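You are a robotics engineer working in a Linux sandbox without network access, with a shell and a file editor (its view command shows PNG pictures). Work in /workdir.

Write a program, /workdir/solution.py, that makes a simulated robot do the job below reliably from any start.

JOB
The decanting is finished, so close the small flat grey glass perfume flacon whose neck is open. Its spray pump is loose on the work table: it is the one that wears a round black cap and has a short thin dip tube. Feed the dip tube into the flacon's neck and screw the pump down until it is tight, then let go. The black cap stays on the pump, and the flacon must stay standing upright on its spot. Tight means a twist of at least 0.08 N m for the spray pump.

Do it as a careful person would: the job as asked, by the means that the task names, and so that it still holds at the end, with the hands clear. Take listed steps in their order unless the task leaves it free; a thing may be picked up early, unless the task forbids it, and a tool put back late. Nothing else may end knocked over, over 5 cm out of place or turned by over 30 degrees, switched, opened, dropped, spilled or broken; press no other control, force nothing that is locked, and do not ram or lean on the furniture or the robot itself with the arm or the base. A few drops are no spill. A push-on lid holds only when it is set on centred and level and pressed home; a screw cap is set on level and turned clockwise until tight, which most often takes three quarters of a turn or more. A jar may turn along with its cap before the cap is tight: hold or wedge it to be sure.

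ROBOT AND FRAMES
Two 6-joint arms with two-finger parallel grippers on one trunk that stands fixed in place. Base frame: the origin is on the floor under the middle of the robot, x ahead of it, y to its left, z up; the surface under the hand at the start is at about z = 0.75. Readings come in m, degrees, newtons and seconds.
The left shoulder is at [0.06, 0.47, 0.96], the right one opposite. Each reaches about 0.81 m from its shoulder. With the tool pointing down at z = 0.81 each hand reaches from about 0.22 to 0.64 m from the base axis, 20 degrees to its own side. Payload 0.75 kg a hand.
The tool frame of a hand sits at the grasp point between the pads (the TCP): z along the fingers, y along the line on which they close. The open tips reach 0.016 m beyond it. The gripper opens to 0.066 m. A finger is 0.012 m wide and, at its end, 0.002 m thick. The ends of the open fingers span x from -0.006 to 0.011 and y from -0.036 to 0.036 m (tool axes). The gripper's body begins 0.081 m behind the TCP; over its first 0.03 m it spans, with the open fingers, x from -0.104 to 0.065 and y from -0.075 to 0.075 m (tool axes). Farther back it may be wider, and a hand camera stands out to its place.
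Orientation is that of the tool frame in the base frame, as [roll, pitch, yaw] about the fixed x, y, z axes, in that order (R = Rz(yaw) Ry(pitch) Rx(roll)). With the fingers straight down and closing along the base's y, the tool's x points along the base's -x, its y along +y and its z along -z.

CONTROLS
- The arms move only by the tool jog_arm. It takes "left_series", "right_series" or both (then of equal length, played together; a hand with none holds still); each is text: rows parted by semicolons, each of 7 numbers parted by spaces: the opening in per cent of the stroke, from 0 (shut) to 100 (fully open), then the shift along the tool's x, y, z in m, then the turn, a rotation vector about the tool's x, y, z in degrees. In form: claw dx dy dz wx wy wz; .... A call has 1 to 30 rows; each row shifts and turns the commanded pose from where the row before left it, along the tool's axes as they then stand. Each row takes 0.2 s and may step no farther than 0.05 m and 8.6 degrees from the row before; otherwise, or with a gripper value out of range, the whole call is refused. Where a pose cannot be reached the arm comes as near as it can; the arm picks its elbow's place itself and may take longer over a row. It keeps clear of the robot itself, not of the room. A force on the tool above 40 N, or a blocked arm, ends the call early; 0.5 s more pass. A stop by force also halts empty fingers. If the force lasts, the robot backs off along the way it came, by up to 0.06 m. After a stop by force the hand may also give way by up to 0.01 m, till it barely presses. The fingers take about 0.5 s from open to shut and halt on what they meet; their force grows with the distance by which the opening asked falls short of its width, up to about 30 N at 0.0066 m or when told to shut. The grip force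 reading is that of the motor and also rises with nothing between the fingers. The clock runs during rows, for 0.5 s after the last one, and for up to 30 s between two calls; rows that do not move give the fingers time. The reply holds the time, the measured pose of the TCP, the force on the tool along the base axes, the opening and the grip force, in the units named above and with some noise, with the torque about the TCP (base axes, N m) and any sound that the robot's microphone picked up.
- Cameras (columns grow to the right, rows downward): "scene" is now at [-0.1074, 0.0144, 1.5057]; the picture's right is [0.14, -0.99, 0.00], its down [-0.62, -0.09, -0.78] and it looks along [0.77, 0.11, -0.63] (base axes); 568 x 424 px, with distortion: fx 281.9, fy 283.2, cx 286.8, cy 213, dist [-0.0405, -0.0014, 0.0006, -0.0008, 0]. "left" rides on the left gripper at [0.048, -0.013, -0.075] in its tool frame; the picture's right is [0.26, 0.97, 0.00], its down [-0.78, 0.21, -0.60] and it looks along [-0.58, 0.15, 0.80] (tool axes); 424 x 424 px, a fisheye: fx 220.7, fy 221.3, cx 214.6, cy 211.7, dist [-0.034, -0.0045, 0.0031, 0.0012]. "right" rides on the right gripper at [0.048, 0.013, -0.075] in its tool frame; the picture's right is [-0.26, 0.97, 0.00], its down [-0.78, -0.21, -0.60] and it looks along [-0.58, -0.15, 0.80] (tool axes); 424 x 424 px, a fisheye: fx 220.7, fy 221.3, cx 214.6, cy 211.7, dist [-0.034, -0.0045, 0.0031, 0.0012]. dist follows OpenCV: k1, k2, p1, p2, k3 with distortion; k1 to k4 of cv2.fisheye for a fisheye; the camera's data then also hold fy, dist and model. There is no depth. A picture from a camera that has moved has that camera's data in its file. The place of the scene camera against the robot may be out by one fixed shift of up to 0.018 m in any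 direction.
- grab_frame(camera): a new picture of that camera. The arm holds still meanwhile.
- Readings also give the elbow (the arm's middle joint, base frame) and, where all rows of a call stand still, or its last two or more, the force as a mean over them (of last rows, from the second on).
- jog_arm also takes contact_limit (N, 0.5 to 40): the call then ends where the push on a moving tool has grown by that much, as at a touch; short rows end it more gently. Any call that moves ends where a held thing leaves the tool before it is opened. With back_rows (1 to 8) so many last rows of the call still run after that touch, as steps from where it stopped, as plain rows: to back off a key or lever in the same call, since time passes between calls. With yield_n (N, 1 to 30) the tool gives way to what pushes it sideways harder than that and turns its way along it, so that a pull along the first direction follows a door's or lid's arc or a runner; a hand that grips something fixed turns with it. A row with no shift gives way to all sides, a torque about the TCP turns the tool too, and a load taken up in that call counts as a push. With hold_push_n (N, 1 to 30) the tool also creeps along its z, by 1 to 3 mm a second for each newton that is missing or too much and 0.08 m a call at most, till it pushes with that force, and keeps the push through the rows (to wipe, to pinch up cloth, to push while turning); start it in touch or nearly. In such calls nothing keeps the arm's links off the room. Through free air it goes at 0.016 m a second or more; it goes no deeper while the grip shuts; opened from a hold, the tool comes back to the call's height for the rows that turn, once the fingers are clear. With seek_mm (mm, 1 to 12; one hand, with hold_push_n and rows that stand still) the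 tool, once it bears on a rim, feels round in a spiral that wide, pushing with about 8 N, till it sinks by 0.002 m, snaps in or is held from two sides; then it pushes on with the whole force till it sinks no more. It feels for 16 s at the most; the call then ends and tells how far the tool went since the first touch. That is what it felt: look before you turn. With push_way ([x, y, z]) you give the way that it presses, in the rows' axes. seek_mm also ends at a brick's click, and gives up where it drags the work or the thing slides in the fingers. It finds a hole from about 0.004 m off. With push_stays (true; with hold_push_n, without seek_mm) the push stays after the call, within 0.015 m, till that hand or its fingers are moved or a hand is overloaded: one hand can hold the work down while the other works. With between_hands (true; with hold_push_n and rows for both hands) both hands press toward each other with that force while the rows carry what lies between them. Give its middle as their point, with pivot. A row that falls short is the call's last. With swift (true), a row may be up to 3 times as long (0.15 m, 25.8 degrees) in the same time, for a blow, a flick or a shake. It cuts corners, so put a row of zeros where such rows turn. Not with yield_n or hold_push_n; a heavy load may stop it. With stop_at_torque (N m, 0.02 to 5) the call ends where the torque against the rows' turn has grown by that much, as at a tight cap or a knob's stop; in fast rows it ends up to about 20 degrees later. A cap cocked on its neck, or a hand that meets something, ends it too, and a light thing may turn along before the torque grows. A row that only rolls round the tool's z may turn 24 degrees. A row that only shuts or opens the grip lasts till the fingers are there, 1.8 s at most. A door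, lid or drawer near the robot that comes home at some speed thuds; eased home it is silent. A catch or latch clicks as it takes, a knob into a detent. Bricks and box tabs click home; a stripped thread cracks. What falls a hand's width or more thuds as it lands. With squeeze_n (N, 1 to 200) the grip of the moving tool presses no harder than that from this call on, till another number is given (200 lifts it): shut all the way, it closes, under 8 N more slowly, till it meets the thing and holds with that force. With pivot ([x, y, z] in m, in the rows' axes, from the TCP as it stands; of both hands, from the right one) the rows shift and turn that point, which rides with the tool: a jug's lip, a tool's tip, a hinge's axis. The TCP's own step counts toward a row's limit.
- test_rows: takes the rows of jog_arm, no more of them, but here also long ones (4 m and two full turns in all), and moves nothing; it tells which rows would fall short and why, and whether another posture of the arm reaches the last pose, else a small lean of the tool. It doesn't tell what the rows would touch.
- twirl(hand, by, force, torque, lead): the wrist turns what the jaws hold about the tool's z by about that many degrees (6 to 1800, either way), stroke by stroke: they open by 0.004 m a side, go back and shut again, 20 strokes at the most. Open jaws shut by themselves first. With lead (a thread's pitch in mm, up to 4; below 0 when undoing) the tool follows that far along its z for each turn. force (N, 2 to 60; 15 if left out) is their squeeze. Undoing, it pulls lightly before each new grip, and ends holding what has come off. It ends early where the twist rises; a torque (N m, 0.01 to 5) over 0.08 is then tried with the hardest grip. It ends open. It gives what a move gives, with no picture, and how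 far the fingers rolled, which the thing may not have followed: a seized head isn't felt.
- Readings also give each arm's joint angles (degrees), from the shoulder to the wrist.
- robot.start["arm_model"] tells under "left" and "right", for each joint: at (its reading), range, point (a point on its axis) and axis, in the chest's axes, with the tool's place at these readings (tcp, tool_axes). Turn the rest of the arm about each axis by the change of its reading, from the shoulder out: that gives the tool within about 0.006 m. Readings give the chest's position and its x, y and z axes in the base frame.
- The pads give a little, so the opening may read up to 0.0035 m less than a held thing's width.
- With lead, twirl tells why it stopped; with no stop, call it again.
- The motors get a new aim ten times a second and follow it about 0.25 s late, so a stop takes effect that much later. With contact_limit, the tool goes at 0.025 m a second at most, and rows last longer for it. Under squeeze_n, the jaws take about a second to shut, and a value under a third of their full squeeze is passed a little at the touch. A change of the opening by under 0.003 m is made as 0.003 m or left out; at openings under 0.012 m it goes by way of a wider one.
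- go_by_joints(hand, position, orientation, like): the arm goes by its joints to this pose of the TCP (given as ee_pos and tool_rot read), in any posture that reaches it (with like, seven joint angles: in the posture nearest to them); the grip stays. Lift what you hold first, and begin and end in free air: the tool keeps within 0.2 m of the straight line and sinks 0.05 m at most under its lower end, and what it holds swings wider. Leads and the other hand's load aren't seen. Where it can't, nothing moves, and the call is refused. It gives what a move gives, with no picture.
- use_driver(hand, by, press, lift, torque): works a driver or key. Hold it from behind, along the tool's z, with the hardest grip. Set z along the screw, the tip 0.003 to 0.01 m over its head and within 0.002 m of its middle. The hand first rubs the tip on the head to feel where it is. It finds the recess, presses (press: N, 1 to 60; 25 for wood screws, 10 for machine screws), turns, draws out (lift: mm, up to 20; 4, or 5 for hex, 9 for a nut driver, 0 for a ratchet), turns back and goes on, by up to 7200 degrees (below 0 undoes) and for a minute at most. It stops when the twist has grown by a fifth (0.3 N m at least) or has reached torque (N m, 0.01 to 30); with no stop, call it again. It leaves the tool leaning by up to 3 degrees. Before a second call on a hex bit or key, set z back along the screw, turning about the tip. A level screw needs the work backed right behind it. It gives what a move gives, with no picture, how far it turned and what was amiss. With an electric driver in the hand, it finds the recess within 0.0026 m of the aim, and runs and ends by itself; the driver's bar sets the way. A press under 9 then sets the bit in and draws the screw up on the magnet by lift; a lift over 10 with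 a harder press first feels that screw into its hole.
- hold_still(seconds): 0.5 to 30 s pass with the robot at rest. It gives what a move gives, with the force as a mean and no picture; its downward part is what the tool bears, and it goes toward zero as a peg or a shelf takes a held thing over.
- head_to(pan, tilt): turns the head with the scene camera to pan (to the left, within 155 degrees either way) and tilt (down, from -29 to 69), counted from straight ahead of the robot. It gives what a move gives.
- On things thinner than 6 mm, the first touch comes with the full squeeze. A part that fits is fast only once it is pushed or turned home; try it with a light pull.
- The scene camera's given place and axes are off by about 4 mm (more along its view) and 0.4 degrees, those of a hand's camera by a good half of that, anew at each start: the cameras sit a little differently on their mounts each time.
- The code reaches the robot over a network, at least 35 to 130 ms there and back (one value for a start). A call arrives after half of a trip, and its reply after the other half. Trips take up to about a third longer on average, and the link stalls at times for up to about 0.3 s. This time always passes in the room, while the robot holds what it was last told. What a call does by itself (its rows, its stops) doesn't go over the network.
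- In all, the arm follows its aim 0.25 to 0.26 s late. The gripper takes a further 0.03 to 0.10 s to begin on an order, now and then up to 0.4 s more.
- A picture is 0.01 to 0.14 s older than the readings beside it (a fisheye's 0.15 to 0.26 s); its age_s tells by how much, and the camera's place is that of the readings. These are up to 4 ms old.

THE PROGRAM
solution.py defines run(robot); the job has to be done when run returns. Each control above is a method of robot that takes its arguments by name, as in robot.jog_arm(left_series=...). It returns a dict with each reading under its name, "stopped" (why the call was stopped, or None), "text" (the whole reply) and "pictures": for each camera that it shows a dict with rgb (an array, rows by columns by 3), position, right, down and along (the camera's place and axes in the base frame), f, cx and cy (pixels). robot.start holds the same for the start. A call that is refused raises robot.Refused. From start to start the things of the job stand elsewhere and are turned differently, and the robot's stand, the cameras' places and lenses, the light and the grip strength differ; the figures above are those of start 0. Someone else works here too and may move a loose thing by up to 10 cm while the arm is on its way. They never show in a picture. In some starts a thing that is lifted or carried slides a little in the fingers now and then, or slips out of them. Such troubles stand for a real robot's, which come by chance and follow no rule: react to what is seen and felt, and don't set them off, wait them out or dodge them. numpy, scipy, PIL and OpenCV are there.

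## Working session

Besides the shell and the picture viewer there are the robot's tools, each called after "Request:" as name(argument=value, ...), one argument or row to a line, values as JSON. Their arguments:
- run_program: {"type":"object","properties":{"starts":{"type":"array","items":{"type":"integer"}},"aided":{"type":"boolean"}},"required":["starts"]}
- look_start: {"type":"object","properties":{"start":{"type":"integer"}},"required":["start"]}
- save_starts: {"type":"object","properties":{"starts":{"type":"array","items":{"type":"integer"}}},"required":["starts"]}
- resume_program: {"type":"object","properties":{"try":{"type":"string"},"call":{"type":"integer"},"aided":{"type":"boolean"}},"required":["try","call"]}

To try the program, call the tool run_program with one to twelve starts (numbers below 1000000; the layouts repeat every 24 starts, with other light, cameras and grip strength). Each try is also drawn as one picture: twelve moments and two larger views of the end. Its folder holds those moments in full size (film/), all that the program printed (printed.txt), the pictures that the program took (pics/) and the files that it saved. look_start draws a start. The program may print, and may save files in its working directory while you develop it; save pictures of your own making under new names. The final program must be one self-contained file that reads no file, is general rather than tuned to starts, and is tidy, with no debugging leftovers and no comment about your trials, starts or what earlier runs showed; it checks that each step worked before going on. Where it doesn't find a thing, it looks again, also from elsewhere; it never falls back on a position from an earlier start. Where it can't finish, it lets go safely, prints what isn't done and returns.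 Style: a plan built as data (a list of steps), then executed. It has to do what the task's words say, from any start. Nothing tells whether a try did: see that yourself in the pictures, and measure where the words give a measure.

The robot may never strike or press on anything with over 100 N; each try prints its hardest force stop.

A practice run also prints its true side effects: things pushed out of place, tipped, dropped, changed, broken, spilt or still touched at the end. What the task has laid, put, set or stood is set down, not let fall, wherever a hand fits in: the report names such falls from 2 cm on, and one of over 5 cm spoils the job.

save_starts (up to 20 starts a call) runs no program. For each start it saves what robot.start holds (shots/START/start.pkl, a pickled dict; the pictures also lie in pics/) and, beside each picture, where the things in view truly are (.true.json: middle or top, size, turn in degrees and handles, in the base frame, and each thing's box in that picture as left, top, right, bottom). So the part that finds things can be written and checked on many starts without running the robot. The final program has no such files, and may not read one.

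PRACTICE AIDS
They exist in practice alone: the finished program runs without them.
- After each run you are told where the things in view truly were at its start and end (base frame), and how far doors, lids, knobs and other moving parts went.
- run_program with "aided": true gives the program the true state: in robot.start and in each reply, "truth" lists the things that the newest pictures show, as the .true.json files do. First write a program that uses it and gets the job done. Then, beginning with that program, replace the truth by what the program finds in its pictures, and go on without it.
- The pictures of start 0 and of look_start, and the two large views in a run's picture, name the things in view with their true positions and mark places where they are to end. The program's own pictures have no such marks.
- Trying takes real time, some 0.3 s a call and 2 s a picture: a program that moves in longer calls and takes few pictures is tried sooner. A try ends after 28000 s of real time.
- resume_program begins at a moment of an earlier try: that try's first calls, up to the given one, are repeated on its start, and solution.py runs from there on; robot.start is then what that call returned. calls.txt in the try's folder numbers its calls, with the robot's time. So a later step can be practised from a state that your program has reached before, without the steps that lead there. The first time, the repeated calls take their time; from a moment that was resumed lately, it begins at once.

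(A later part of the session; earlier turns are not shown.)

```bash
cd /workdir && cat src/c_arm.py src/d_planning.py
```

```text
# ---------------------------------------------------------------- arms

FULL_OPENING = 0.066
REACH = 0.578                                           # farther out, joint friction reads as a large force
PLAY = np.array([0.16, 0.63, 0.4, 0.2, 0.2, 0.2])       # degrees by which friction holds each joint back
STIFFNESS = np.array([5.0, 5.4, 7.0, 1.0, 1.0, 1.0])    # N m per degree
SHOULDER = np.eye(6)[1]

Posture = namedtuple("Posture", "place axes elbow wrist")


class Linkage:
    """Kinematics of one arm, for many poses at once, with the wrist always bent the same way."""

    def __init__(self, start, side):
        model = start["arm_model"][side]
        shoulder, elbow, wrist = np.array(model["point"])[[1, 3, 5]]
        self.sign = -1 if side == "left" else 1
        self.shoulder = np.array(start["chest position"]) + shoulder
        self.upper, self.fore = length(elbow - shoulder), length(wrist - elbow)
        self.hand = length(np.array(model["tcp"]) - wrist)
        ahead = (elbow - shoulder) @ heading(self.sign * model["at"][0])
        self.crank = np.degrees(np.arctan2(ahead, (elbow - shoulder)[2])) - model["at"][1]
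        self.limits = np.delete(np.array(model["range"]), 2, 0) + [4, -4]
        self.limits[2, 0] = self.bend(REACH) + self.crank
        self.limits[4, 0] = 12

    def bend(self, distance):
        cosine = (distance ** 2 - self.upper ** 2 - self.fore ** 2) / (2 * self.upper * self.fore)
        return np.degrees(np.arccos(np.clip(cosine, -1, 1)))

    def posture(self, joints):
        q = np.moveaxis(np.asarray(joints), -1, 0)
        base = about("z", self.sign * q[0])
        elbow = self.shoulder + (base @ about("y", q[1] + self.crank))[..., 2] * self.upper
        fore = base @ about("y", q[1] + q[2])
        wrist = elbow + fore[..., 2] * self.fore
        axes = fore @ about("z", self.sign * q[3]) @ about("y", q[4]) @ about("z", self.sign * q[5])
        return Posture(wrist + axes[..., 2] * self.hand, axes, elbow, wrist)

    def joints(self, place, axes):
        wrist = place - axes[..., 2] * self.hand - self.shoulder
        bend = self.bend(length(wrist))
        lifted = np.arctan2(self.fore * np.sin(np.radians(bend)), self.upper + self.fore * np.cos(np.radians(bend)))
        pitch = np.degrees(np.arctan2(length(wrist[..., :2]), wrist[..., 2]) - lifted)
        m = np.swapaxes(about("z", azimuth(wrist)) @ about("y", pitch + bend), -1, -2) @ axes
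        return np.stack([self.sign * azimuth(wrist), pitch - self.crank, bend + self.crank,
                         self.sign * azimuth(m[..., 2]), np.degrees(np.arccos(np.clip(m[..., 2, 2], -1, 1))),
                         self.sign * np.degrees(np.arctan2(m[..., 2, 1], -m[..., 2, 0]))], -1)

    def slack(self, joints):
        """Degrees to the nearest limit; below zero where the posture is not to be used."""
        return np.minimum(joints - self.limits[:, 0], self.limits[:, 1] - joints).min(-1)

    def jacobian(self, joints):
        """Shift (m) and turn (degrees) of the tool for each degree of each joint."""
        now, moved = self.posture(joints), self.posture(joints + 0.01 * np.eye(6))
        return np.hstack([moved.place - now.place, turn_vector(moved.axes @ now.axes.T)]).T / 0.01

    def band(self, joints):
        """The middle and the half width of the commands that leave these joints standing.

        The shoulder sags and sticks the more, the farther out it carries the wrist."""
        out = length((self.posture(joints).wrist - self.shoulder)[:2])
        return joints + SHOULDER * (0.72 - 2.8 * out), PLAY + SHOULDER * 1.1 * out

    def bearing(self, joints, force):
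        """By how much the commands must lead for the tool to bear down with this force."""
        return -np.degrees(self.jacobian(joints)[2]) * force / STIFFNESS


class Link:
    """The robot and its latest readings."""

    def __init__(self, robot):
        self.robot, self.readings = robot, robot.start

    def call(self, control, **arguments):
        try:
            reply = getattr(self.robot, control)(**arguments)
        except self.robot.Refused as refusal:
            raise Setback(f"{control} was refused: {refusal}") from refusal
        self.readings = {**self.readings, **reply}
        return reply

    def view(self, camera, hand=None):
        return View(self.call("grab_frame", camera=camera)["pictures"][camera], hand)


class Arm:
    """One arm, steered by its joints so that their play and sag can be allowed for."""

    def __init__(self, link, side):
        self.link, self.side = link, side
        self.linkage = Linkage(link.robot.start, side)
        self.camera = np.array([0.048, 0.013 * self.linkage.sign, -0.075])
        self.opening = min(float(self.read("gripper_width")), FULL_OPENING)
        self.load = None            # the held pump, in the tool's frame
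        self.aim = self.joints      # the joints as commanded
        self.bias = np.zeros(6)     # how far the friction's band has been found to be off

    def read(self, name):
        return np.array(self.link.readings[f"{self.side}_{name}"], float)

    @property
    def place(self):
        return self.read("ee_pos")

    @property
    def axes(self):
        return Rotation.from_euler("xyz", self.read("tool_rot"), degrees=True).as_matrix()

    @property
    def joints(self):
        """The joint readings, refined by the finer reading of the tool's place."""
        joints = np.delete(self.read("joint angles"), 2)
        miss = self.place - self.linkage.posture(joints).place
        system = np.vstack([self.linkage.jacobian(joints)[:3] * 1000, np.eye(6)])
        return joints + np.linalg.lstsq(system, np.r_[miss * 1000, np.zeros(6)], rcond=None)[0]

    @property
    def strain(self):
        """Where each command lies within the friction's band: at -1 or 1 the joint is about to move."""
        middle, play = self.linkage.band(self.joints)
        return (self.aim - middle - self.bias) / play

    def in_base(self, sight):
        return Sight(self.place + self.axes @ sight.place, self.axes @ sight.axes, sight.score)

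    def in_tool(self, sight):
        return Sight((sight.place - self.place) @ self.axes, self.axes.T @ sight.axes, sight.score)

    def view(self):
        return self.link.view(self.side, (self.place, self.axes, float(self.read("gripper_width"))))

    def rows(self, aims, pace):
        """Rows that lead the command through these joint values, at a share of the greatest pace."""
        joints = [self.aim]
        for aim in aims:
            fine = self.linkage.posture(np.linspace(joints[-1], aim, 9))
            shift = length(np.diff(fine.place, axis=0)).max() * 8
            twist = length(turn_vector(fine.axes[1:] @ fine.axes[:-1].transpose(0, 2, 1))).max() * 8
            count = max(shift / 0.045, twist / 8.2, np.abs(aim - joints[-1]).max() / 10) / pace
            joints.extend(np.linspace(joints[-1], aim, max(1, int(np.ceil(count))) + 1)[1:])
        places, axes, _, _ = self.linkage.posture(np.array(joints))
        return [[*((places[i + 1] - places[i]) @ axes[i]), *turn_vector(axes[i].T @ axes[i + 1])]
                for i in range(len(joints) - 1)]

    def command(self, aims, pace=1.0, rest=1, **options):
        """Send the command through these joint values; returns why it was stopped, or None."""
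        claw = 100 * self.opening / FULL_OPENING
        rows = [" ".join(f"{v:.6f}" for v in (claw, *row)) for row in self.rows(aims, pace) + [[0] * 6] * rest]
        stopped = None
        while rows and not stopped:
            series = {f"{self.side}_series": ";".join(rows[:30])}
            stopped, rows = self.link.call("jog_arm", **series, **options)["stopped"], rows[30:]
        if len(aims):
            self.aim = np.array(aims[-1])
        if stopped or np.abs(self.aim - self.joints).max() > 12:
            self.aim = self.joints
        return stopped

    def lead(self, joints, strain, force=0.0):
        """The command that strains these joints so against their friction and bears down with a force."""
        middle, play = self.linkage.band(joints)
        return middle + self.bias + strain * play + self.linkage.bearing(joints, force)

    def follow(self, path, pace=1.0):
        """Draw the joints along a path, taking up their play wherever they reverse."""
        last, strain, aims = self.joints, self.strain, []
        for joints in path:
            way, far = np.sign(joints - last), np.abs(joints - last)
            needed = np.where(far > 1, way, np.where(far > 0.03, way * np.maximum(way * strain, 0.85), strain))
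            if np.abs(needed - strain).max() > 1 and far.max() > 0.6:
                aims.append(self.lead(last, needed))
            aims.append(self.lead(joints, needed))
            last, strain = joints, needed
        stopped = self.command(aims, pace)
        if stopped:
            raise Setback(f"the {self.side} arm was stopped: {stopped}")
        self.bias += 0.35 * (far > 1) * np.clip(last - self.joints, -1, 1)

    def bear_along(self, path, force, pace=1.0, **options):
        """Follow a path while bearing down with about this force; returns why it was stopped, or None."""
        path = np.array([self.joints, *path])
        speed = np.gradient(path, axis=0) if len(path) > 1 else np.zeros((1, 6))
        loaded, moving = np.sign(self.linkage.bearing(path[0], force)), np.clip(np.abs(speed) / 0.15 - 0.5, 0, 1)
        strains = moving * np.sign(speed) + (1 - moving) * loaded
        return self.command([self.lead(*pair, force) for pair in zip(path, strains)], pace, **options)

    def relax(self):
        """Take the push off the tool without moving it."""
        self.command([self.lead(self.joints, np.clip(self.strain, -0.6, 0.6) * (1 - SHOULDER))])

    def line(self, place, axes):
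        """The joints along a straight line from where the tool is."""
        twist = turn_vector(axes @ self.axes.T)
        count = int(np.ceil(max(1, length(place - self.place) / 0.025, length(twist) / 8)))
        share = np.arange(1, count + 1)[:, None] / count
        return self.linkage.joints(self.place + share * (place - self.place), turn(share * twist) @ self.axes)

    def move(self, place, axes=None, within=None, pace=0.6):
        """Move in a straight line, and then trim the pose until it is right to `within` metres."""
        axes = self.axes if axes is None else axes
        path = self.line(place, axes)
        jumps = np.abs(np.diff([self.joints, *path], axis=0)).max()
        if self.linkage.slack(path).min() < min(-9, self.linkage.slack(self.joints) - 1) or jumps > 60:
            raise Setback(f"the {self.side} arm cannot reach there")
        self.follow(path, pace)
        for _ in range(4 if within else 0):
            if length(place - self.place) < within and length(turn_vector(axes @ self.axes.T)) < 1.2:
                break
            self.trim(place, axes)

    def trim(self, place, axes):
        """A small step toward a pose that avoids reversing the stickiest joints."""
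        joints, strain = self.joints, self.strain
        weights = np.repeat([1 / 0.0003, 1 / 0.5], 3)
        system = np.vstack([self.linkage.jacobian(joints) * weights[:, None], 0.7 * np.eye(6)])
        wanted = np.r_[np.r_[place - self.place, turn_vector(axes @ self.axes.T)] * weights, np.zeros(6)]
        options = []
        for used in ([0, 1, 2, 3, 4, 5], [0, 2, 3, 4, 5], [0, 3, 4, 5]):
            change = np.zeros(6)
            change[used] = np.linalg.lstsq(system[:, used], wanted, rcond=None)[0]
            reversing = (change * strain < -0.02) @ [0, 4, 1, 0, 0, 0]
            options.append((((system @ change - wanted) ** 2).sum() + reversing, change))
        self.follow([joints + min(options, key=lambda option: option[0])[1]])

    def lower(self, most, step=0.002, line=None):
        """Go down in short steps, along the plumb line of a pose, until something bears the tool; returns whether it does."""
        start, stalls = self.place, 0
        through, axes = line or (start, self.axes)
        for _ in range(int(most / step) + 12):
            height = self.place[2]
            if stalls == 2 or start[2] - height > most - step / 2:
                break
            (self.trim if self.strain[1] > 0.7 else self.move)(np.r_[through[:2], height - step], axes)
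            stalls = stalls + 1 if height - self.place[2] < 0.4 * step and self.strain[1] > 1.25 else 0
        return start[2] - self.place[2] < most - step / 2

    def open(self, opening):
        if abs(opening - self.opening) > 0.001:
            self.opening, self.load = opening, None
            self.command([], rest=2)

    def shut(self, force):
        self.opening = 0.0
        if self.command([], squeeze_n=force):
            self.command([], squeeze_n=force)

    def holds_cap(self):
        return self.opening == 0 and abs(self.read("gripper_width") - 2 * CAP_RADIUS + 0.001) < 0.004


# ---------------------------------------------------------------- planning

DECK_EDGE, DECK_TOP = 0.22, 0.795       # the robot's own platform
CLUTTER_TOP = 0.93                      # whatever is not bare wood may stand this high
GLARE = 40                              # looking this way, the lamp's reflection hides the white tube
PAD = np.array([0.001, 0.0, 0.009])     # where the cap's middle lies between the fingers
PICK_OPENING = 0.036
HOVER = 0.075                           # this far over a grip the hand clears the flacon
FEED_SLANT = 35                         # the lean of the grip that can stand the pump upright

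# Balls that cover a finger (outward from the pad, along z, radius) and the rest of a hand (x, y, z, radius).
FINGER_BALLS = np.array([[0.002, 0.010, 0.006], [0.005, -0.002, 0.008], [0.007, -0.017, 0.011],
                         [0.011, -0.036, 0.016], [0.015, -0.060, 0.022]])
HAND_BALLS = np.array([[0, y, -0.097, 0.024] for y in (-0.055, -0.02, 0.02, 0.055)] + [
    [0.048, 0, -0.090, 0.022], [-0.05, 0, -0.115, 0.025], [-0.083, 0, -0.105, 0.028],
    [0, 0, -0.14, 0.04], [0, 0, -0.2, 0.045]])
TIP_CORNERS = np.array(list(product((-0.006, 0.011), (-0.02, 0.02), (0.016,))))
FINGERTIPS = 4                          # so many of the balls come first and may reach the table


def balls(arm, joints, opening, load=None):
    """Centres and radii of balls that cover an arm, the wider the less sure their place is."""
    place, axes, elbow, wrist = arm.linkage.posture(joints)
    half = max(opening / 2, CAP_RADIUS)
    hand = np.vstack([[[0.002, side * (half + y), z, r] for y, z, r in FINGER_BALLS for side in (1, -1)],
                      HAND_BALLS])
    if load:
        hand = np.vstack([hand, [*load.place, CAP_HALF], [*(load.place + TUBE_END * load.axes[:, 2]), 0.002]])
    centres = place[..., None, :] + hand[:, :3] @ np.swapaxes(axes, -1, -2)
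    forearm = wrist[..., None, :] + np.linspace(0.25, 1, 4)[:, None] * (elbow - wrist)[..., None, :]
    radii = hand[:, 3] + np.minimum(0.05 * length(hand[:, :3]), 0.008)
    return np.concatenate([centres, forearm], -2), np.r_[radii, [0.05] * 4]


def gap_between(first, second):
    """The least gap between two sets of balls."""
    distances = length(first[0][..., :, None, :] - second[0][..., None, :, :])
    return (distances - first[1][:, None] - second[1]).min((-1, -2))


def shortfall(value, wanted, scale):
    return (np.maximum(wanted - value, 0) / scale) ** 2


class Table:
    """What stands in the arms' way: the clutter round the bare wood, the robot's deck and the flacon."""

    def __init__(self, view):
        self.flacon = None
        self.chart(view)

    def chart(self, view):
        grid = table_map((0.4, 0.0), (0.45, 0.6), TABLE)
        wood = cv2.morphologyEx(np.uint8(view.wood(view.project(grid)) > 0.2), cv2.MORPH_OPEN, disc(0.008))
        bare = cv2.morphologyEx(wood, cv2.MORPH_CLOSE, disc(0.05)) | (grid[..., 0] < DECK_EDGE + 0.04)
        inside, outside = (cv2.distanceTransform(np.uint8(m), cv2.DIST_L2, 5) for m in (bare, 1 - bare))
        self.corner, self.free = grid[0, 0, :2], (inside - outside) * MAP_STEP

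    def room(self, points):
        """The level distance to the nearest clutter."""
        cells = np.clip((points[..., :2] - self.corner) / MAP_STEP, 0, np.array(self.free.shape) - 1).astype(int)
        return self.free[cells[..., 0], cells[..., 1]]

    def from_flacon(self, points):
        half = np.array([FLACON_HALF_WIDTH, FLACON_HALF_DEPTH])
        local = (points - self.flacon.place) @ about("z", azimuth(self.flacon.axes[:, 0]))
        aside = np.maximum(np.abs(local[..., :2]) - half, 0)
        return np.hypot(length(aside), np.maximum(points[..., 2] - TABLE - FLACON_HEIGHT + 0.006, 0))

    def gap(self, cover, flacon=True):
        """The least gap between a set of balls and anything that stands here."""
        centres, radii = cover
        x, z = centres[..., 0], centres[..., 2]
        gaps = [np.where(np.arange(len(radii)) < FINGERTIPS, 1.0, z - TABLE),
                np.hypot(np.maximum(x - DECK_EDGE, 0), np.maximum(z - DECK_TOP, 0)),
                np.hypot(np.maximum(self.room(centres) + 0.03, 0), np.maximum(z - CLUTTER_TOP, 0))]
        if flacon and self.flacon:
            gaps.append(self.from_flacon(centres))
        return (np.min(gaps, 0) - radii).min(-1)

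    def cost(self, arm, places, axes, opening, rise=0.0, flacon=True):
        """How awkward tool poses are, together with the poses `rise` above them; infinite where they cannot be."""
        total = 0
        for height in {0.0, rise / 2, rise}:
            joints = arm.linkage.joints(places + height * UP, axes)
            slack, gap = arm.linkage.slack(joints), self.gap(balls(arm, joints, opening), flacon)
            here = shortfall(slack, 12, 8) + shortfall(gap, 0.02, 0.008) + shortfall(joints[..., 4], 28, 12)
            total = np.maximum(total, np.where((slack > 0) & (gap > 0), here, np.inf))
        return total


def grip_pose(cap, tube, slant, spin, roll):
    """Tool poses that take a lying pump by its cap, slanted toward the tube and rolled about it."""
    axes = about("z", tube) @ about("x", roll) @ leaning(0.0, slant, spin)
    places = cap - axes @ PAD
    lowest = ((TIP_CORNERS - PAD) @ axes[..., 2, :, None])[..., 0].min(-1) + CAP_RADIUS
    return places + axes[..., 2] * (np.maximum(0.0015 - lowest, 0) / axes[..., 2, 2])[..., None], axes


def feed_pose(mouth, toward, height):
    """Tool poses that hold the pump upright with the cap's middle this far over the mouth."""
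    axes = leaning(toward, 90.0 - FEED_SLANT)
    return mouth + height * UP - axes @ PAD, axes


def screw_place(cap, axes):
    """Where the tool grips the upright cap, high enough to keep the fingertips off the flacon."""
    return cap + 0.003 * UP - axes @ PAD


class Stroke:
    """A clockwise turn of the tool about the upright cap, corrected by how the hand's camera sees the cap along it."""

    def __init__(self, first, span):
        self.first, self.span = first, span
        self.caps, self.leans = {}, []
        self.tilt, self.pull = np.eye(3), np.zeros(3)

    def axes(self, share):
        return self.tilt @ about("z", -self.span * np.asarray(share)) @ self.first

    def share(self, arm):
        twist = self.tilt.T @ arm.axes @ self.first.T @ about("z", self.span / 2)
        return 0.5 - turn_vector(twist)[2] / self.span

    def learn(self, share, eye, cap):
        """Take in a sighting of the cap; only its lean across the line of sight is trusted."""
        across = unit(np.cross(UP, cap.place - eye))
        self.caps[share] = cap.place
        self.leans.append((across[:2], across @ cap.axes[:, 2]))
        sides, leans = map(np.array, zip(*self.leans))
        lean = np.linalg.solve(sides.T @ sides + 0.05 * np.eye(2), sides.T @ leans)
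        self.tilt = turn(np.degrees(np.cross(UP, np.r_[lean, 1.0])))

    def shift(self, cap):
        """Begin at the cap's new place, and from now on pull against the way that it was dragged."""
        dragged = cap - self.caps[0.0]
        self.caps = {share: place + dragged for share, place in self.caps.items()}
        self.pull = np.clip(self.pull - 0.9 * dragged, -0.007, 0.007) * [1, 1, 0]

    def pose(self, share):
        curve = np.polyfit(list(self.caps), list(self.caps.values()), 2)
        axes = self.axes(share)
        return screw_place(np.power.outer(share, [2, 1, 0]) @ curve, axes), axes

    def path(self, arm, degrees):
        """The joints along the first so many degrees of the stroke, beginning where the tool is."""
        shares = np.linspace(0, degrees / self.span, 1 + round(degrees / 14))
        places, axes = self.pose(shares)
        joints = arm.linkage.joints(places + np.outer(shares, self.pull), axes)
        return joints[1:] - joints[0] + arm.joints


def viewpoints(arm, target):
    """Tool poses that have the target in the part of the hand's picture beyond the fingers, and the lines of sight."""
    toward, lean, spin, distance = choices(range(0, 360, 15), range(0, 81, 10), (0, 180), (0.13, 0.16, 0.2, 0.25))
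    axes = leaning(toward, lean, spin)
    sight = unit([0.033, 0, 0.016] - arm.camera) * distance[:, None]
    return target - apply(axes, arm.camera + sight), axes, apply(axes, sight)


def elevation(sight):
    return np.degrees(np.arcsin(-unit(sight)[..., 2]))


def dazzle(sight):
    """How much a line of sight runs into the glare on the table."""
    return shortfall(np.hypot(wrap(azimuth(sight) - GLARE), 0.7 * (elevation(sight) - 25)), 45, 10)


def cheapest(costs, what):
    if not np.isfinite(np.min(costs)):
        raise Setback(f"there is no room or reach to {what}")
    return np.unravel_index(np.argmin(costs), np.shape(costs))


def route(table, arm, other, goal):
    """Joint corners of the shortest way to a goal that stays high and clear of the table's things and the other arm."""
    def exits(joints):
        place, axes, _, _ = arm.linkage.posture(joints)
        options = [joints - [0, lift, 0, 0, 0, 0] for lift in (0, 5, 12, 22, 35)]
        options += list(arm.linkage.joints(place + np.outer([0.06, 0.12], 0.5 * UP - axes[:, 2]), axes))
        return [q for q in options if q is options[0] or (arm.linkage.slack(q) > -9 and np.abs(q - joints).max() < 50)]

    start, others = arm.joints, balls(other, other.joints, other.opening, other.load)
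    ways = []
    for out, back in product(exits(start), exits(goal)):
        corners = np.array([start, out, back, goal])
        path = np.vstack([np.linspace(a, b, n) for a, b, n in zip(corners, corners[1:], (5, 30, 5))])
        cover = balls(arm, path, arm.opening, arm.load)
        lowest = (cover[0][..., 2] - cover[1]).min(-1) - TABLE - FLACON_HEIGHT
        gaps = np.array([table.gap(cover), gap_between(cover, others), lowest])
        wanted = np.minimum(np.minimum(gaps[:, :1], gaps[:, -1:]) - 0.002, 0.025)
        lack = np.maximum(wanted - gaps, 0).max()
        ways.append((1e4 * lack + np.abs(np.diff(corners, axis=0)).max(1).sum(), lack, corners[1:]))
    _, lack, corners = min(ways, key=lambda way: way[0])
    if lack > 0.015:
        raise Setback(f"the {arm.side} arm has no clear way")
    return corners
```

```bash
cd /workdir && cat src/e_job.py src/h_plan.py
```

```text
# ---------------------------------------------------------------- the job

WORK_CENTRE, WORK_HALF = np.array([0.42, 0.0, TABLE]), (0.23, 0.32)
COMB = list(product((0.34, 0.49), (0.0, 0.17, -0.17)))
MIDWAY = np.array([0.33, 0.0, TABLE])   # both arms reach here
AROUND = np.arange(0, 360, 10)
FEED_GRIP = (FEED_SLANT, 180, 0)
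STAND_OFF = 0.05                        # from this far back the feeding hand sees the whole flacon
PUMP_SURE, FLACON_SURE = 0.7, 0.35      # the least scores that count anywhere on the table
PUMP_SEEN, FLACON_SEEN = 0.55, 0.6      # and those that confirm a thing where it is expected
CAP_SEEN, BODY_SEEN = 0.55, 0.25
SCREW_OPENING = 0.046
THREAD = 450                            # degrees that surely take the pump to the end of its thread
TIGHT_TWIST = 0.1                       # N m
RUN_PUSH, PROOF_PUSH = 18, 13           # N; even under the lesser push the flacon takes over 0.1 N m to turn
PROOF_TURN, FOLLOWED = 42, 9            # degrees of a proving stroke, and of a flacon that has plainly turned along

# What has become of the pump.
LOST, AWKWARD, CARRIED, HANDY = "not found", "lying awkwardly", "being moved", "lying within reach"
HELD, SUNK, ON_NECK = "in the hand", "held on the neck", "loose on the neck"
TIGHT, DONE = "tight but unchecked", "done"


class Job:
    def __init__(self, robot):
        self.link = Link(robot)
        self.arms = [Arm(self.link, side) for side in ("left", "right")]
        self.views = [View(robot.start["pictures"]["scene"])]
        self.table = Table(self.views[0])
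        self.surveys = 0
        self.state = LOST
        self.pump = None                # where it lies
        self.arm = self.grip = None     # the arm that works it, and how that took it from the table
        self.feeds = []                 # the azimuths from which feeding has been tried
        self.feeds_in_grip = 0          # and how often since the pump was last picked up
        self.watched = None             # the flacon and the held pump as the other hand's camera sees them
        self.stroke = None
        self.turned = 0.0               # degrees by which the pump has been screwed down

    def other(self, arm):
        return self.arms[arm is self.arms[0]]

    @property
    def mouth(self):
        return np.r_[self.table.flacon.place[:2], TABLE + FLACON_HEIGHT]

    @property
    def cap(self):
        """The cap on the neck, where the last picture put it."""
        place, axes, score = self.table.flacon
        return Sight(place + SEATED * axes[:, 2], axes, score)

    @property
    def yaw(self):
        return azimuth(self.table.flacon.axes[:, 0])

    # ---- moving about

    def travel(self, arm, place, axes):
        goal = arm.linkage.joints(place, axes)
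        if arm.linkage.slack(goal) < -9:
            raise Setback(f"the {arm.side} arm cannot reach there")
        arm.follow(route(self.table, arm, self.other(arm), goal), pace=0.7 if arm.load else 1.0)

    def park(self, arm):
        toward = 25 * arm.linkage.sign
        place = arm.linkage.shoulder + 0.25 * heading(toward) + 0.07 * UP
        if length(place - arm.place) > 0.03:
            self.travel(arm, place, leaning(toward, 0))

    def park_both(self):
        for arm in sorted(self.arms, key=lambda arm: -arm.place[2]):
            self.park(arm)

    def backdrop_cost(self, target, sights):
        """How poorly a thing would stand out from what lies behind it along these lines of sight."""
        behind = target + sights * ((target[2] - TABLE) / np.maximum(-sights[..., 2:], 0.01))
        return dazzle(sights) + np.minimum(shortfall(self.table.room(behind), 0.03, 0.025), 3)

    def look_at(self, target, distance, slope):
        """A picture of a target, taken by an empty hand from about this distance and elevation."""
        options = []
        for arm in self.arms:
            places, axes, sights = viewpoints(arm, target)
            costs = (self.table.cost(arm, places, axes, FULL_OPENING) + self.backdrop_cost(target, sights)
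                     + ((length(sights) - distance) / 0.03) ** 2 + ((elevation(sights) - slope) / 12) ** 2
                     + shortfall(places[:, 2], TABLE + 0.11, 0.005)
                     + np.abs(arm.linkage.joints(places, axes) - arm.joints).max(1) / 100)
            best = np.argmin(costs)
            options.append((np.inf if arm.load else costs[best], arm, places[best], axes[best]))
        _, arm, place, axes = options[cheapest([option[0] for option in options], "look at the table")[0]]
        self.park(self.other(arm))
        arm.open(FULL_OPENING)
        self.travel(arm, place, axes)
        return arm.view()

    # ---- finding the things

    def find_flacon(self):
        self.park_both()
        self.link.call("head_to", pan=(0, 10, -10)[self.surveys % 3], tilt=52)
        self.surveys += 1
        self.views = [self.link.view("scene")]
        self.table.chart(self.views[0])
        self.table.flacon = self.locate(search_flacon, FLACON_SURE, "the flacon")

    def inspect_neck(self):
        """Once feeding has been tried, the pump may stand on the neck or have fallen off it."""
        if not (self.feeds and self.capped(self.look_at(self.mouth, 0.16, 55), 0.03)):
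            self.state = LOST
        elif self.state == LOST:
            self.state = ON_NECK

    def find_pump(self):
        if self.feeds and self.capped(self.views[-1], 0.01):
            self.state = ON_NECK
        else:
            self.pump = self.locate(search_pump, PUMP_SURE, "the pump")
            self.judge_lie()

    def locate(self, search, sure, name):
        """Follow the head camera's leads, and then comb the table, until a hand's picture shows the thing."""
        def best_in(view):
            below = np.r_[view.eye[:2], TABLE]
            return ranked(sight for sight in search(view, below, 1.2 * (view.eye[2] - TABLE))
                          if elevation(sight.place - view.eye) > 38 and self.table.room(sight.place) > -0.015)[0]

        leads = [lead.place for lead in search(self.views[0], WORK_CENTRE, WORK_HALF)[:3] if lead.score > 0.15]
        best = ranked(map(best_in, self.views[1:]))[0]
        for lead in leads + COMB:
            if best.score > sure:
                break
            self.views.append(self.look_at(np.r_[lead[:2], TABLE + 0.02], 0.2, 70))
            best = best_in(self.views[-1])
        if best.score <= sure:
            raise Setback(f"{name} is not to be seen on the table")
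        return best

    def sight_pump(self, view):
        """Find the lying pump in a close picture, near where it was or farther off."""
        for half in (0.05, 0.14):
            self.pump = ranked([search_pump(view, self.pump.place, half)[0], self.pump._replace(score=PUMP_SURE)])[0]
            if self.pump.score > PUMP_SURE:
                return self.follow_pump(view, 0.003)
        raise Setback("the pump is not where it was seen")

    def follow_pump(self, view, doubt):
        self.pump = refine(pump_score, view, self.pump, doubt, 0, spin=3, depth=doubt)
        if self.pump.score < PUMP_SEEN:
            raise Setback("the pump is no longer under the hand")

    def sight_flacon(self, view):
        """The flacon in a close picture, near where it was."""
        sight = seek(body_score, view, Sight(self.mouth, about("z", self.yaw), 0), 0.03, spin=10)
        sight = refine(open_score, view, sight, 0.002, 1.5, spin=2, depth=0.003, pitch=1)
        if sight.score < FLACON_SEEN:
            raise Setback("the flacon is not where it was seen")
        return sight

    def capped(self, view, reach, tilt=np.eye(3), lean=3):
        """Whether a close picture shows the cap standing on the flacon; if so, the flacon's place is renewed."""
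        guess = Sight(self.table.flacon.place, tilt @ about("z", self.yaw), 0)
        flacon = seek(closed_score, view, guess, reach, spin=20)
        flacon = flacon._replace(axes=tilt @ about("z", azimuth(flacon.axes[:, 0])))
        flacon = refine(closed_score, view, flacon, 0.0015, lean, spin=3, depth=0.005, pitch=lean)
        cap, body = (mark(score, view, *flacon[:2]) for score in (capped_score, body_score))
        if cap > CAP_SEEN and body > BODY_SEEN:
            self.table.flacon = flacon
        return self.table.flacon is flacon

    # ---- picking up and laying down

    def lying(self):
        """The lying pump's place and the azimuth of its tube."""
        return self.pump.place, azimuth(self.pump.axes[:, 2])

    def grip_cost(self, arm, cap, tube, slant, spin, roll):
        level = cap * [1, 1, 0] + (TABLE + CAP_RADIUS) * UP
        return self.table.cost(arm, *grip_pose(level, tube, slant, spin, roll), PICK_OPENING, HOVER) + (roll / 10) ** 2

    def feed_costs(self, arm, towards):
        """How awkward it is to feed the tube with the fingers pointing to these azimuths."""
        near = feed_pose(self.mouth, towards, SEATED)
        far = feed_pose(self.mouth - STAND_OFF * heading(towards), towards, TUBE_END + 0.025)
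        return (np.maximum(self.table.cost(arm, *near, 0, 0.07, flacon=False), self.table.cost(arm, *far, 0, flacon=False))
                + self.backdrop_cost(self.mouth, heading(towards) - 0.6 * UP))

    def plan_feed_grip(self):
        """The arm and grip that take the pump as it lies so that it can be stood upright over the neck."""
        costs = [self.grip_cost(arm, *self.lying(), *FEED_GRIP) + self.feed_costs(arm, AROUND).min()
                 for arm in self.arms]
        return min(costs), self.arms[np.argmin(costs)], FEED_GRIP

    def staging_spots(self):
        """Places and azimuths at which the pump would lie well for the feeding grip, with their costs."""
        x, y, tubes = choices(np.arange(0.27, 0.48, 0.03), np.arange(-0.24, 0.25, 0.03), range(0, 360, 15))
        spots = np.column_stack([x, y, np.full_like(x, TABLE + CAP_RADIUS)])
        costs = np.min([np.maximum(*(self.grip_cost(arm, spots, tubes + off, *FEED_GRIP) for off in (-10, 10)))
                        + self.feed_costs(arm, AROUND).min() for arm in self.arms], 0)
        costs = np.minimum(costs, 25 + 100 * length(spots - MIDWAY))
        for point in (spots, spots + TUBE_END * heading(tubes), spots - 0.1 * heading(tubes)):
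            costs += shortfall(self.table.from_flacon(point), 0.07, 0.02)
        costs += shortfall(self.table.room(spots), 0.07, 0.02) + length(spots - self.pump.place) / 0.3
        few = np.argsort(costs)[:600]
        return spots[few], tubes[few], costs[few]

    def plan_carry(self):
        """The arm and grip that can take the pump as it lies and lay it on a good staging spot."""
        spots, tubes, costs = self.staging_spots()
        grips = choices(range(-50, 41, 5), (0, 180), (-16, -8, 0, 8, 16))
        plans = []
        for arm in self.arms:
            picks = self.grip_cost(arm, *self.lying(), *grips) + (grips[0] / 30) ** 2
            for k in np.argsort(picks)[:12]:
                onward = (costs + self.grip_cost(arm, spots, tubes, *grips[:, k])).min()
                plans.append((picks[k] + onward, arm, tuple(grips[:, k])))
        return min(plans, key=lambda plan: plan[0])

    def hover_over_pump(self, planner):
        """Hover over the pump and plan anew by what the hand sees, until the plan holds; gives its arm and grip."""
        plan = planner()
        for _ in range(4):
            cost, arm, grip = plan
            cheapest([cost], "take the pump")
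            self.park(self.other(arm))
            arm.open(FULL_OPENING)
            cap, tube = self.lying()
            place, axes = grip_pose(cap, tube, *grip)
            self.travel(arm, np.r_[place[:2], TABLE + 0.018 + HOVER], axes)
            view = arm.view()
            self.sight_pump(view)
            flacon = search_flacon(view, self.pump.place, 0.12)[0]
            if flacon.score > FLACON_SURE:
                self.table.flacon = flacon
            plan = planner()
            near = length((self.pump.place - cap)[:2]) < 0.03 and abs(wrap(self.lying()[1] - tube)) < 20
            if near and self.grip_cost(arm, *self.lying(), *grip) < min(cost, plan[0]) + 3:
                return arm, grip
        raise Setback("the hand does not come to rest over the pump")

    def pick_up(self, planner, state):
        """Go down round the cap until the fingertips touch the table, grip it and lift it."""
        arm, grip = self.arm, self.grip = self.hover_over_pump(planner)
        arm.open(PICK_OPENING)
        for height, within, doubt in ((0.06, None, None), (0.028, 0.002, 0.004), (0.011, 0.001, 0.002)):
            place, axes = grip_pose(*self.lying(), *grip)
            arm.move(place + height * UP, axes, within)
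            if doubt:
                self.follow_pump(arm.view(), doubt)
        place, axes = grip_pose(*self.lying(), *grip)
        arm.move(place + 0.007 * UP, axes)
        arm.lower(0.014)
        arm.relax()
        self.follow_pump(arm.view(), 0.0015)
        load = arm.in_tool(self.pump)
        arm.shut(30)
        if not arm.holds_cap():
            raise Setback("the fingers missed the cap")
        arm.load = Sight(load.place * [1, 0, 1], frame(load.axes[:, 2] * [1, 0, 1], np.array([0, 1.0, 0])), 0)
        self.state = state
        arm.move(arm.place + HOVER * UP)
        arm.load = arm.in_tool(self.see_load(arm, arm.view()))
        if arm.load.score < PUMP_SEEN:
            raise Setback("the pump is not to be seen in the fingers")

    def see_load(self, arm, view, shown=TUBE_END):
        """The pump in the fingers, as it sat there before unless it has plainly shifted."""
        if not arm.holds_cap():
            raise Setback("the pump has slipped out of the fingers")
        return track(partial(pump_score, shown=shown), view, arm.in_base(arm.load), 0.0005)

    def lay_down(self):
        """Set the held pump down where it will lie well for the feeding grip."""
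        arm, (spots, tubes, costs) = self.arm, self.staging_spots()
        best = cheapest(costs + self.grip_cost(arm, spots, tubes, *self.grip), "lay the pump down")
        spot, axes = spots[best], grip_pose(spots[best], tubes[best], *self.grip)[1]
        self.park(self.other(arm))
        self.travel(arm, spot - axes @ arm.load.place + HOVER * UP, axes)
        arm.load = arm.in_tool(self.see_load(arm, arm.view()))
        arm.move(spot - axes @ arm.load.place + 0.012 * UP, axes)
        if not arm.lower(0.035, 0.0025):
            raise Setback("the table does not take the pump")
        arm.relax()
        self.pump, self.state = arm.in_base(arm.load), LOST
        arm.open(2 * CAP_RADIUS + 0.006)
        arm.open(PICK_OPENING)
        arm.move(arm.place + HOVER * UP)
        self.sight_pump(arm.view())
        self.judge_lie()

    def judge_lie(self):
        self.state = HANDY if self.plan_feed_grip()[0] < 8 else AWKWARD

    def take_to_move(self):
        self.pick_up(self.plan_carry, CARRIED)

    def take_to_feed(self):
        self.feeds_in_grip = 0
        self.pick_up(self.plan_feed_grip, HELD)

    # ---- feeding the tube into the neck

    def plan_feed(self):
        """The azimuth to which the feeder's fingers point, and a pose from which the other hand looks across them."""
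        arm, watcher, mouth = self.arm, self.other(self.arm), self.mouth
        places, axes, sights = viewpoints(watcher, mouth)
        views = (self.table.cost(watcher, places, axes, FULL_OPENING) + self.backdrop_cost(mouth + 0.015 * UP, sights)
                 + (length(sights) / 0.12) ** 2 + ((elevation(sights) - 36) / 9) ** 2)
        few = np.argsort(views)[:200]
        cover = balls(watcher, watcher.linkage.joints(places[few], axes[few]), FULL_OPENING)
        lines = mouth - sights[few, None] * np.linspace(0.3, 1, 8)[:, None], np.full(8, 0.012)
        costs = self.feed_costs(arm, AROUND)[:, None] + views[few]
        for row, toward in zip(costs, AROUND):
            row += ((1 - np.abs(np.sin(np.radians(azimuth(sights[few]) - toward)))) / 0.15) ** 2
            own = [balls(arm, arm.linkage.joints(*feed_pose(mouth - back * heading(toward), toward, height)), 0)
                   for back, height in ((0, SEATED), (0, 0.05), (0, 0.08), (STAND_OFF, 0.07))]
            gap = np.min([gap_between(cover, each) for each in own], 0)
            row += np.where(gap > 0.015, shortfall(gap, 0.04, 0.01), np.inf)
            row += shortfall(gap_between(lines, own[1]), 0.005, 0.005)
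            row += sum(shortfall(abs(wrap(toward - tried)), 30, 10) for tried in self.feeds)
        i, k = cheapest(costs, "feed the tube and watch it")
        self.feeds.append(AROUND[i])
        return AROUND[i], places[few[k]], axes[few[k]]

    def come_over_neck(self):
        """Hold the pump upright over the flacon, with the other hand's camera looking on."""
        arm, watcher = self.arm, self.other(self.arm)
        self.feeds_in_grip += 1
        toward, *watching = self.plan_feed()
        axes = feed_pose(self.mouth, toward, 0)[1]
        axes = righting(axes @ arm.load.axes[:, 2]) @ axes
        self.park(watcher)
        watcher.open(FULL_OPENING)
        self.travel(arm, self.mouth + (TUBE_END + 0.025) * UP - STAND_OFF * heading(toward) - axes @ arm.load.place, axes)
        self.travel(watcher, *watching)
        watched, flacon = (self.sight_flacon(hand.view()) for hand in (watcher, arm))
        arm.move(flacon.place + (TUBE_END + 0.018) * UP - axes @ arm.load.place, axes, 0.002)
        flacon = refine(body_score, view := arm.view(), flacon, 0.004, 1.5, spin=2, depth=0.002)
        self.table.flacon = refine(open_score, view, flacon, 0.0015, 1, spin=1, depth=0.002)
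        shifted = arm.in_base(arm.load).place + watched.place - self.table.flacon.place
        pump = seek(pump_score, watcher.view(), arm.in_base(arm.load)._replace(place=shifted), 0.015, 13)
        self.watched = watched, arm.in_tool(pump)

    def sight_mouth(self, shown):
        """The way from the cap to the mouth and the tube's direction, by the pictures of both hands.

        Each camera tells well how the neck lies to the side of the tube, and poorly how far behind it."""
        arm, view, score = self.arm, self.arm.view(), open_score if shown else body_score
        self.table.flacon = refine(score, view, self.table.flacon, 0.0015, 0.4, spin=0.5, depth=0.0005)
        sightings = [(view.eye, self.see_load(arm, view, shown), self.table.flacon)]
        view, (flacon, load) = self.other(arm).view(), self.watched
        flacon, whole = track(score, view, flacon, 0.0001), shown == TUBE_END
        pump = refine(partial(pump_score, shown=shown), view, arm.in_base(load), 0.002, 2 if whole else 0.5, depth=0.002 * whole)
        sightings.append((view.eye, pump, flacon))
        self.watched = flacon, arm.in_tool(pump)
        if shown and (min(flacon.score, self.table.flacon.score) < 0.75 * FLACON_SEEN or pump.score < PUMP_SEEN):
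            raise Setback("the neck or the tube is out of sight")
        axes = arm.in_base(arm.load).axes
        ways, ups = [], [(np.eye(3) / 5 ** 2, UP @ axes)]
        for eye, pump, flacon in sightings:
            basis = pump.axes.T @ frame(pump.place + shown * pump.axes[:, 2] - eye, pump.axes[:, 2])
            ways.append((basis / np.square([0.0003, 0.0015, 0.008]) @ basis.T, (flacon.place - pump.place) @ pump.axes))
            ups.append((np.outer(basis[:, 0], basis[:, 0]) / 1.5 ** 2, flacon.axes[:, 2] @ pump.axes))
        way, up = (np.linalg.solve(sum(w for w, _ in pairs), sum(w @ v for w, v in pairs)) for pairs in (ways, ups))
        axes = righting(-axes @ unit(up)) @ axes
        return axes @ way, axes[:, 2]

    def aim_tube(self):
        """Stand the pump upright with the tip of its tube just over the mouth."""
        arm = self.arm
        for attempt in range(7):
            way, tube = self.sight_mouth(TUBE_END)
            miss, lean = length((way - TUBE_END * tube)[:2]), np.degrees(length(tube[:2]))
            if miss < 0.003 and lean < 2 + attempt / 2 and -way[2] < TUBE_END + 0.012:
                return
            axes, tube = (righting(tube) @ arm.axes, -UP) if lean > 2 else (arm.axes, tube)
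            over = way + (0.007 + min(miss, 0.008) / 3) * UP - TUBE_END * tube
            arm.move(arm.in_base(arm.load).place + over - axes @ arm.load.place, axes, 0.001)
        raise Setback("the tube's tip does not settle over the mouth")

    def enter(self, end, shown, clearance, depth, tries):
        """Lower the part of the pump that ends at `end` this deep into the mouth.

        Each time that it lands on the rim, the odds of where the mouth truly is are revised."""
        arm, spots = self.arm, offsets(0.003 + clearance, 0.4 * clearance) @ np.eye(3)[:2]
        odds = 1 / (1 + (length(spots) / 0.0018) ** 2) ** 2

        def fits(spot):
            return np.exp(-(length((spots - spot)[..., :2]) / clearance) ** 2)

        for attempt in range(tries):
            if attempt % 5 == 0:
                way, tube = self.sight_mouth(shown)
                rim, axes = arm.place + way - end * tube, arm.axes
                if length((rim - arm.place)[:2]) > 0.007:
                    raise Setback("the tube is not in line with the neck")
            spot = rim + spots[np.argmax(fits(spots[:, None]) @ odds)]
            if not arm.lower(arm.place[2] - rim[2] + depth, line=(spot, axes)):
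                return
            odds *= 1 - 0.9 * fits(arm.place - rim)
            arm.move(np.r_[arm.place[:2], max(rim[2], arm.place[2]) + 0.006], axes)
        raise Setback("the pump does not go down into the neck")

    def feed_tube(self):
        self.enter(TUBE_END, TUBE_END, 0.0025, 0.014, 6)

    def sink_housing(self):
        """Bring the pump down onto the thread; from then on the flacon would come along if it were lifted."""
        for _ in range(2):
            self.enter(HOUSING_END, 0.033, 0.001, 0.007, 25)
            self.state = SUNK
            self.arm.lower(0.016)
            if -self.sight_mouth(0)[0][2] < HOUSING_END - 0.004:
                return
            self.state = HELD
            self.arm.move(self.arm.place + 0.006 * UP)
        raise Setback("the neck does not take the pump")

    def leave_pump(self):
        arm = self.arm
        arm.relax()
        self.table.flacon = self.table.flacon._replace(place=self.mouth)
        self.state, self.turned = ON_NECK, 0.0
        arm.open(2 * CAP_RADIUS + 0.004)
        arm.open(0.044)
        arm.move(arm.place + 0.06 * UP - 0.02 * arm.axes[:, 2])

    # ---- screwing the pump down

    def plan_stroke(self):
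        """The arm and the long, upright clockwise stroke round the cap that suit best."""
        plans = []
        for arm, lean, spin in product(self.arms, range(0, 41, 4), (0, 180)):
            axes = leaning(np.arange(0, 360, 5), lean, spin)
            places = screw_place(self.mouth + SEATED * UP, axes)
            costs = self.table.cost(arm, places, axes, SCREW_OPENING, 0.01, flacon=False)
            joints = arm.linkage.joints(places, axes)
            costs[np.abs(joints - np.roll(joints, 1, 0)).max(1) > 20] = np.inf
            for span in (150, 120, 90, 70):
                along = np.array([np.roll(costs, k) for k in range(span // 5 + 1)])
                worst = 4 * along.max(0) + np.abs(np.roll(joints[:, 5], span // 10)) / 500
                plans.append((worst.min() + lean / 8 + (150 - span) / 40, arm, Stroke(axes[np.argmin(worst)], span)))
        return plans[cheapest([plan[0] for plan in plans], "turn the cap")[0]][1:]

    def sight_cap(self, reach, lean=3):
        view = self.arm.view()
        if not self.capped(view, reach, self.stroke.tilt, lean):
            raise Setback("the cap is not to be seen on the flacon")
        return view

    def learn_stroke(self):
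        """Bring the open fingers round the cap and see, at three places of the stroke, how the hand must stand."""
        arm, stroke = self.arm, self.stroke = self.plan_stroke()
        self.park(self.other(arm))
        arm.open(FULL_OPENING)
        axes = stroke.axes(0.5)
        self.travel(arm, screw_place(self.mouth + SEATED * UP, axes) - 0.07 * axes[:, 2], axes)
        for reach, back in ((0.03, 0.03), (0.008, 0.005)):
            self.sight_cap(reach)
            arm.move(screw_place(self.cap.place, axes) - back * axes[:, 2], axes, 0.002)
        for share in (0.5, 1.0, 0.0):
            axes = stroke.axes(share)
            arm.move(screw_place(self.cap.place, axes) + 0.003 * UP, axes, 0.002, pace=1.0)
            stroke.learn(share, self.sight_cap(0.012).eye, self.cap)
        self.come_round()

    def come_round(self):
        """Bring the open fingers to the beginning of the stroke; gives the angle by which the flacon has turned."""
        arm, yaw = self.arm, self.yaw
        arm.open(SCREW_OPENING)
        place, axes = self.stroke.pose(0.0)
        arm.move(place + 0.002 * UP, axes, pace=1.0)
        self.sight_cap(0.012, lean=0.7)
        self.stroke.shift(self.cap.place)
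        return wrap(yaw - self.yaw, 180)

    def twist(self, degrees, push, pace):
        """Grip the cap, bear down on it, turn it and let go; returns whether the twist rose to that of a tight pump."""
        arm, stroke = self.arm, self.stroke
        arm.move(*stroke.pose(0.0), within=0.001)
        arm.relax()
        arm.shut(30)
        if not arm.holds_cap():
            raise Setback("the fingers missed the cap")
        stopped = (arm.bear_along([], push) or
                   arm.bear_along(stroke.path(arm, degrees), push, pace, rest=0, swift=True, stop_at_torque=TIGHT_TWIST))
        if stopped and "torque" not in stopped:
            raise Setback(f"the stroke was stopped: {stopped}")
        self.turned += stroke.share(arm) * stroke.span
        arm.relax()
        arm.open(SCREW_OPENING)
        arm.move(arm.place + 0.006 * UP)
        return bool(stopped)

    def run_down(self):
        """Turn the pump to the end of its thread, pressing the flacon onto the table so that it stays."""
        for _ in range(12):
            if self.turned > THREAD - 10:
                return
            felt = self.twist(np.clip(THREAD - self.turned, PROOF_TURN, self.stroke.span), RUN_PUSH, 1.8)
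            self.turned -= max(self.come_round() - 4, 0)
            if felt and self.turned > 270:
                return
        raise Setback("the pump does not run down its thread")

    def prove_tight(self):
        """Short strokes, until the wrist feels the twist or the pressed-down flacon is forced to turn along."""
        followed = 0
        for _ in range(8):
            felt = self.twist(PROOF_TURN, PROOF_PUSH, 1.8)
            followed = max(followed, 0) + self.come_round()
            if felt or followed > FOLLOWED:
                self.state = TIGHT
                return
        raise Setback("the pump does not come tight")

    def check_closed(self):
        if not self.capped(self.look_at(self.mouth, 0.16, 55), 0.03):
            raise Setback("the cap is not to be seen on the flacon")
        self.park_both()
        self.state = DONE

    # ---- after a setback

    def back_off(self):
        """Let go of a pump that stands on the neck, and raise both hands."""
        if self.state == SUNK:
            self.leave_pump()
        for arm in self.arms:
            if arm.load and not arm.holds_cap():
                arm.load, self.state = None, LOST
            if not arm.load and arm.opening < PICK_OPENING:
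                arm.relax()
                arm.open(PICK_OPENING)
            if arm.place[2] < TABLE + 0.13:
                arm.move(np.r_[arm.place[:2], TABLE + 0.135])
        if self.state in (AWKWARD, HANDY):
            self.state = LOST
        if self.state == HELD and self.feeds_in_grip >= 2:
            self.state = CARRIED


# ---------------------------------------------------------------- the plan

Step = namedtuple("Step", "aim action when")

PLAN = [
    Step("raise the hands", Job.back_off, {LOST, AWKWARD, CARRIED, HANDY, HELD, SUNK, ON_NECK, TIGHT}),
    Step("look at the neck", Job.inspect_neck, {LOST, ON_NECK, TIGHT}),
    Step("find the flacon", Job.find_flacon, {LOST, CARRIED, HELD}),
    Step("find the pump", Job.find_pump, {LOST}),
    Step("take the pump to move it", Job.take_to_move, {AWKWARD}),
    Step("lay the pump within reach", Job.lay_down, {CARRIED}),
    Step("take the pump to feed it", Job.take_to_feed, {HANDY}),
    Step("hold the pump over the neck", Job.come_over_neck, {HELD}),
    Step("aim the tube at the mouth", Job.aim_tube, {HELD}),
    Step("feed the tube into the neck", Job.feed_tube, {HELD}),
    Step("sink the pump onto the neck", Job.sink_housing, {HELD}),
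    Step("leave the pump on the neck", Job.leave_pump, {SUNK}),
    Step("bring the fingers round the cap", Job.learn_stroke, {ON_NECK}),
    Step("screw the pump down", Job.run_down, {ON_NECK}),
    Step("tighten the pump", Job.prove_tight, {ON_NECK}),
    Step("let go", Job.back_off, {TIGHT}),
    Step("look at the closed flacon", Job.check_closed, {TIGHT}),
]
RETREAT = [
    PLAN[0],
    Step("put the pump down", Job.lay_down, {CARRIED, HELD}),
    Step("take the hands away", Job.park_both, {LOST, AWKWARD, HANDY, ON_NECK, TIGHT}),
]
ROUNDS = 10


def execute(job, steps):
    """Do those of the steps that the state of the job calls for, up to the first setback."""
    try:
        for step in steps:
            if job.state in step.when:
                print(step.aim)
                step.action(job)
    except Setback as setback:
        print("setback:", setback)


def run(robot):
    job = Job(robot)
    for _ in range(ROUNDS):
        execute(job, PLAN)
        if job.state == DONE:
            print("done: the pump is tight on the flacon")
            return
    execute(job, RETREAT)
    print(f"not done: the pump is {job.state}")
```

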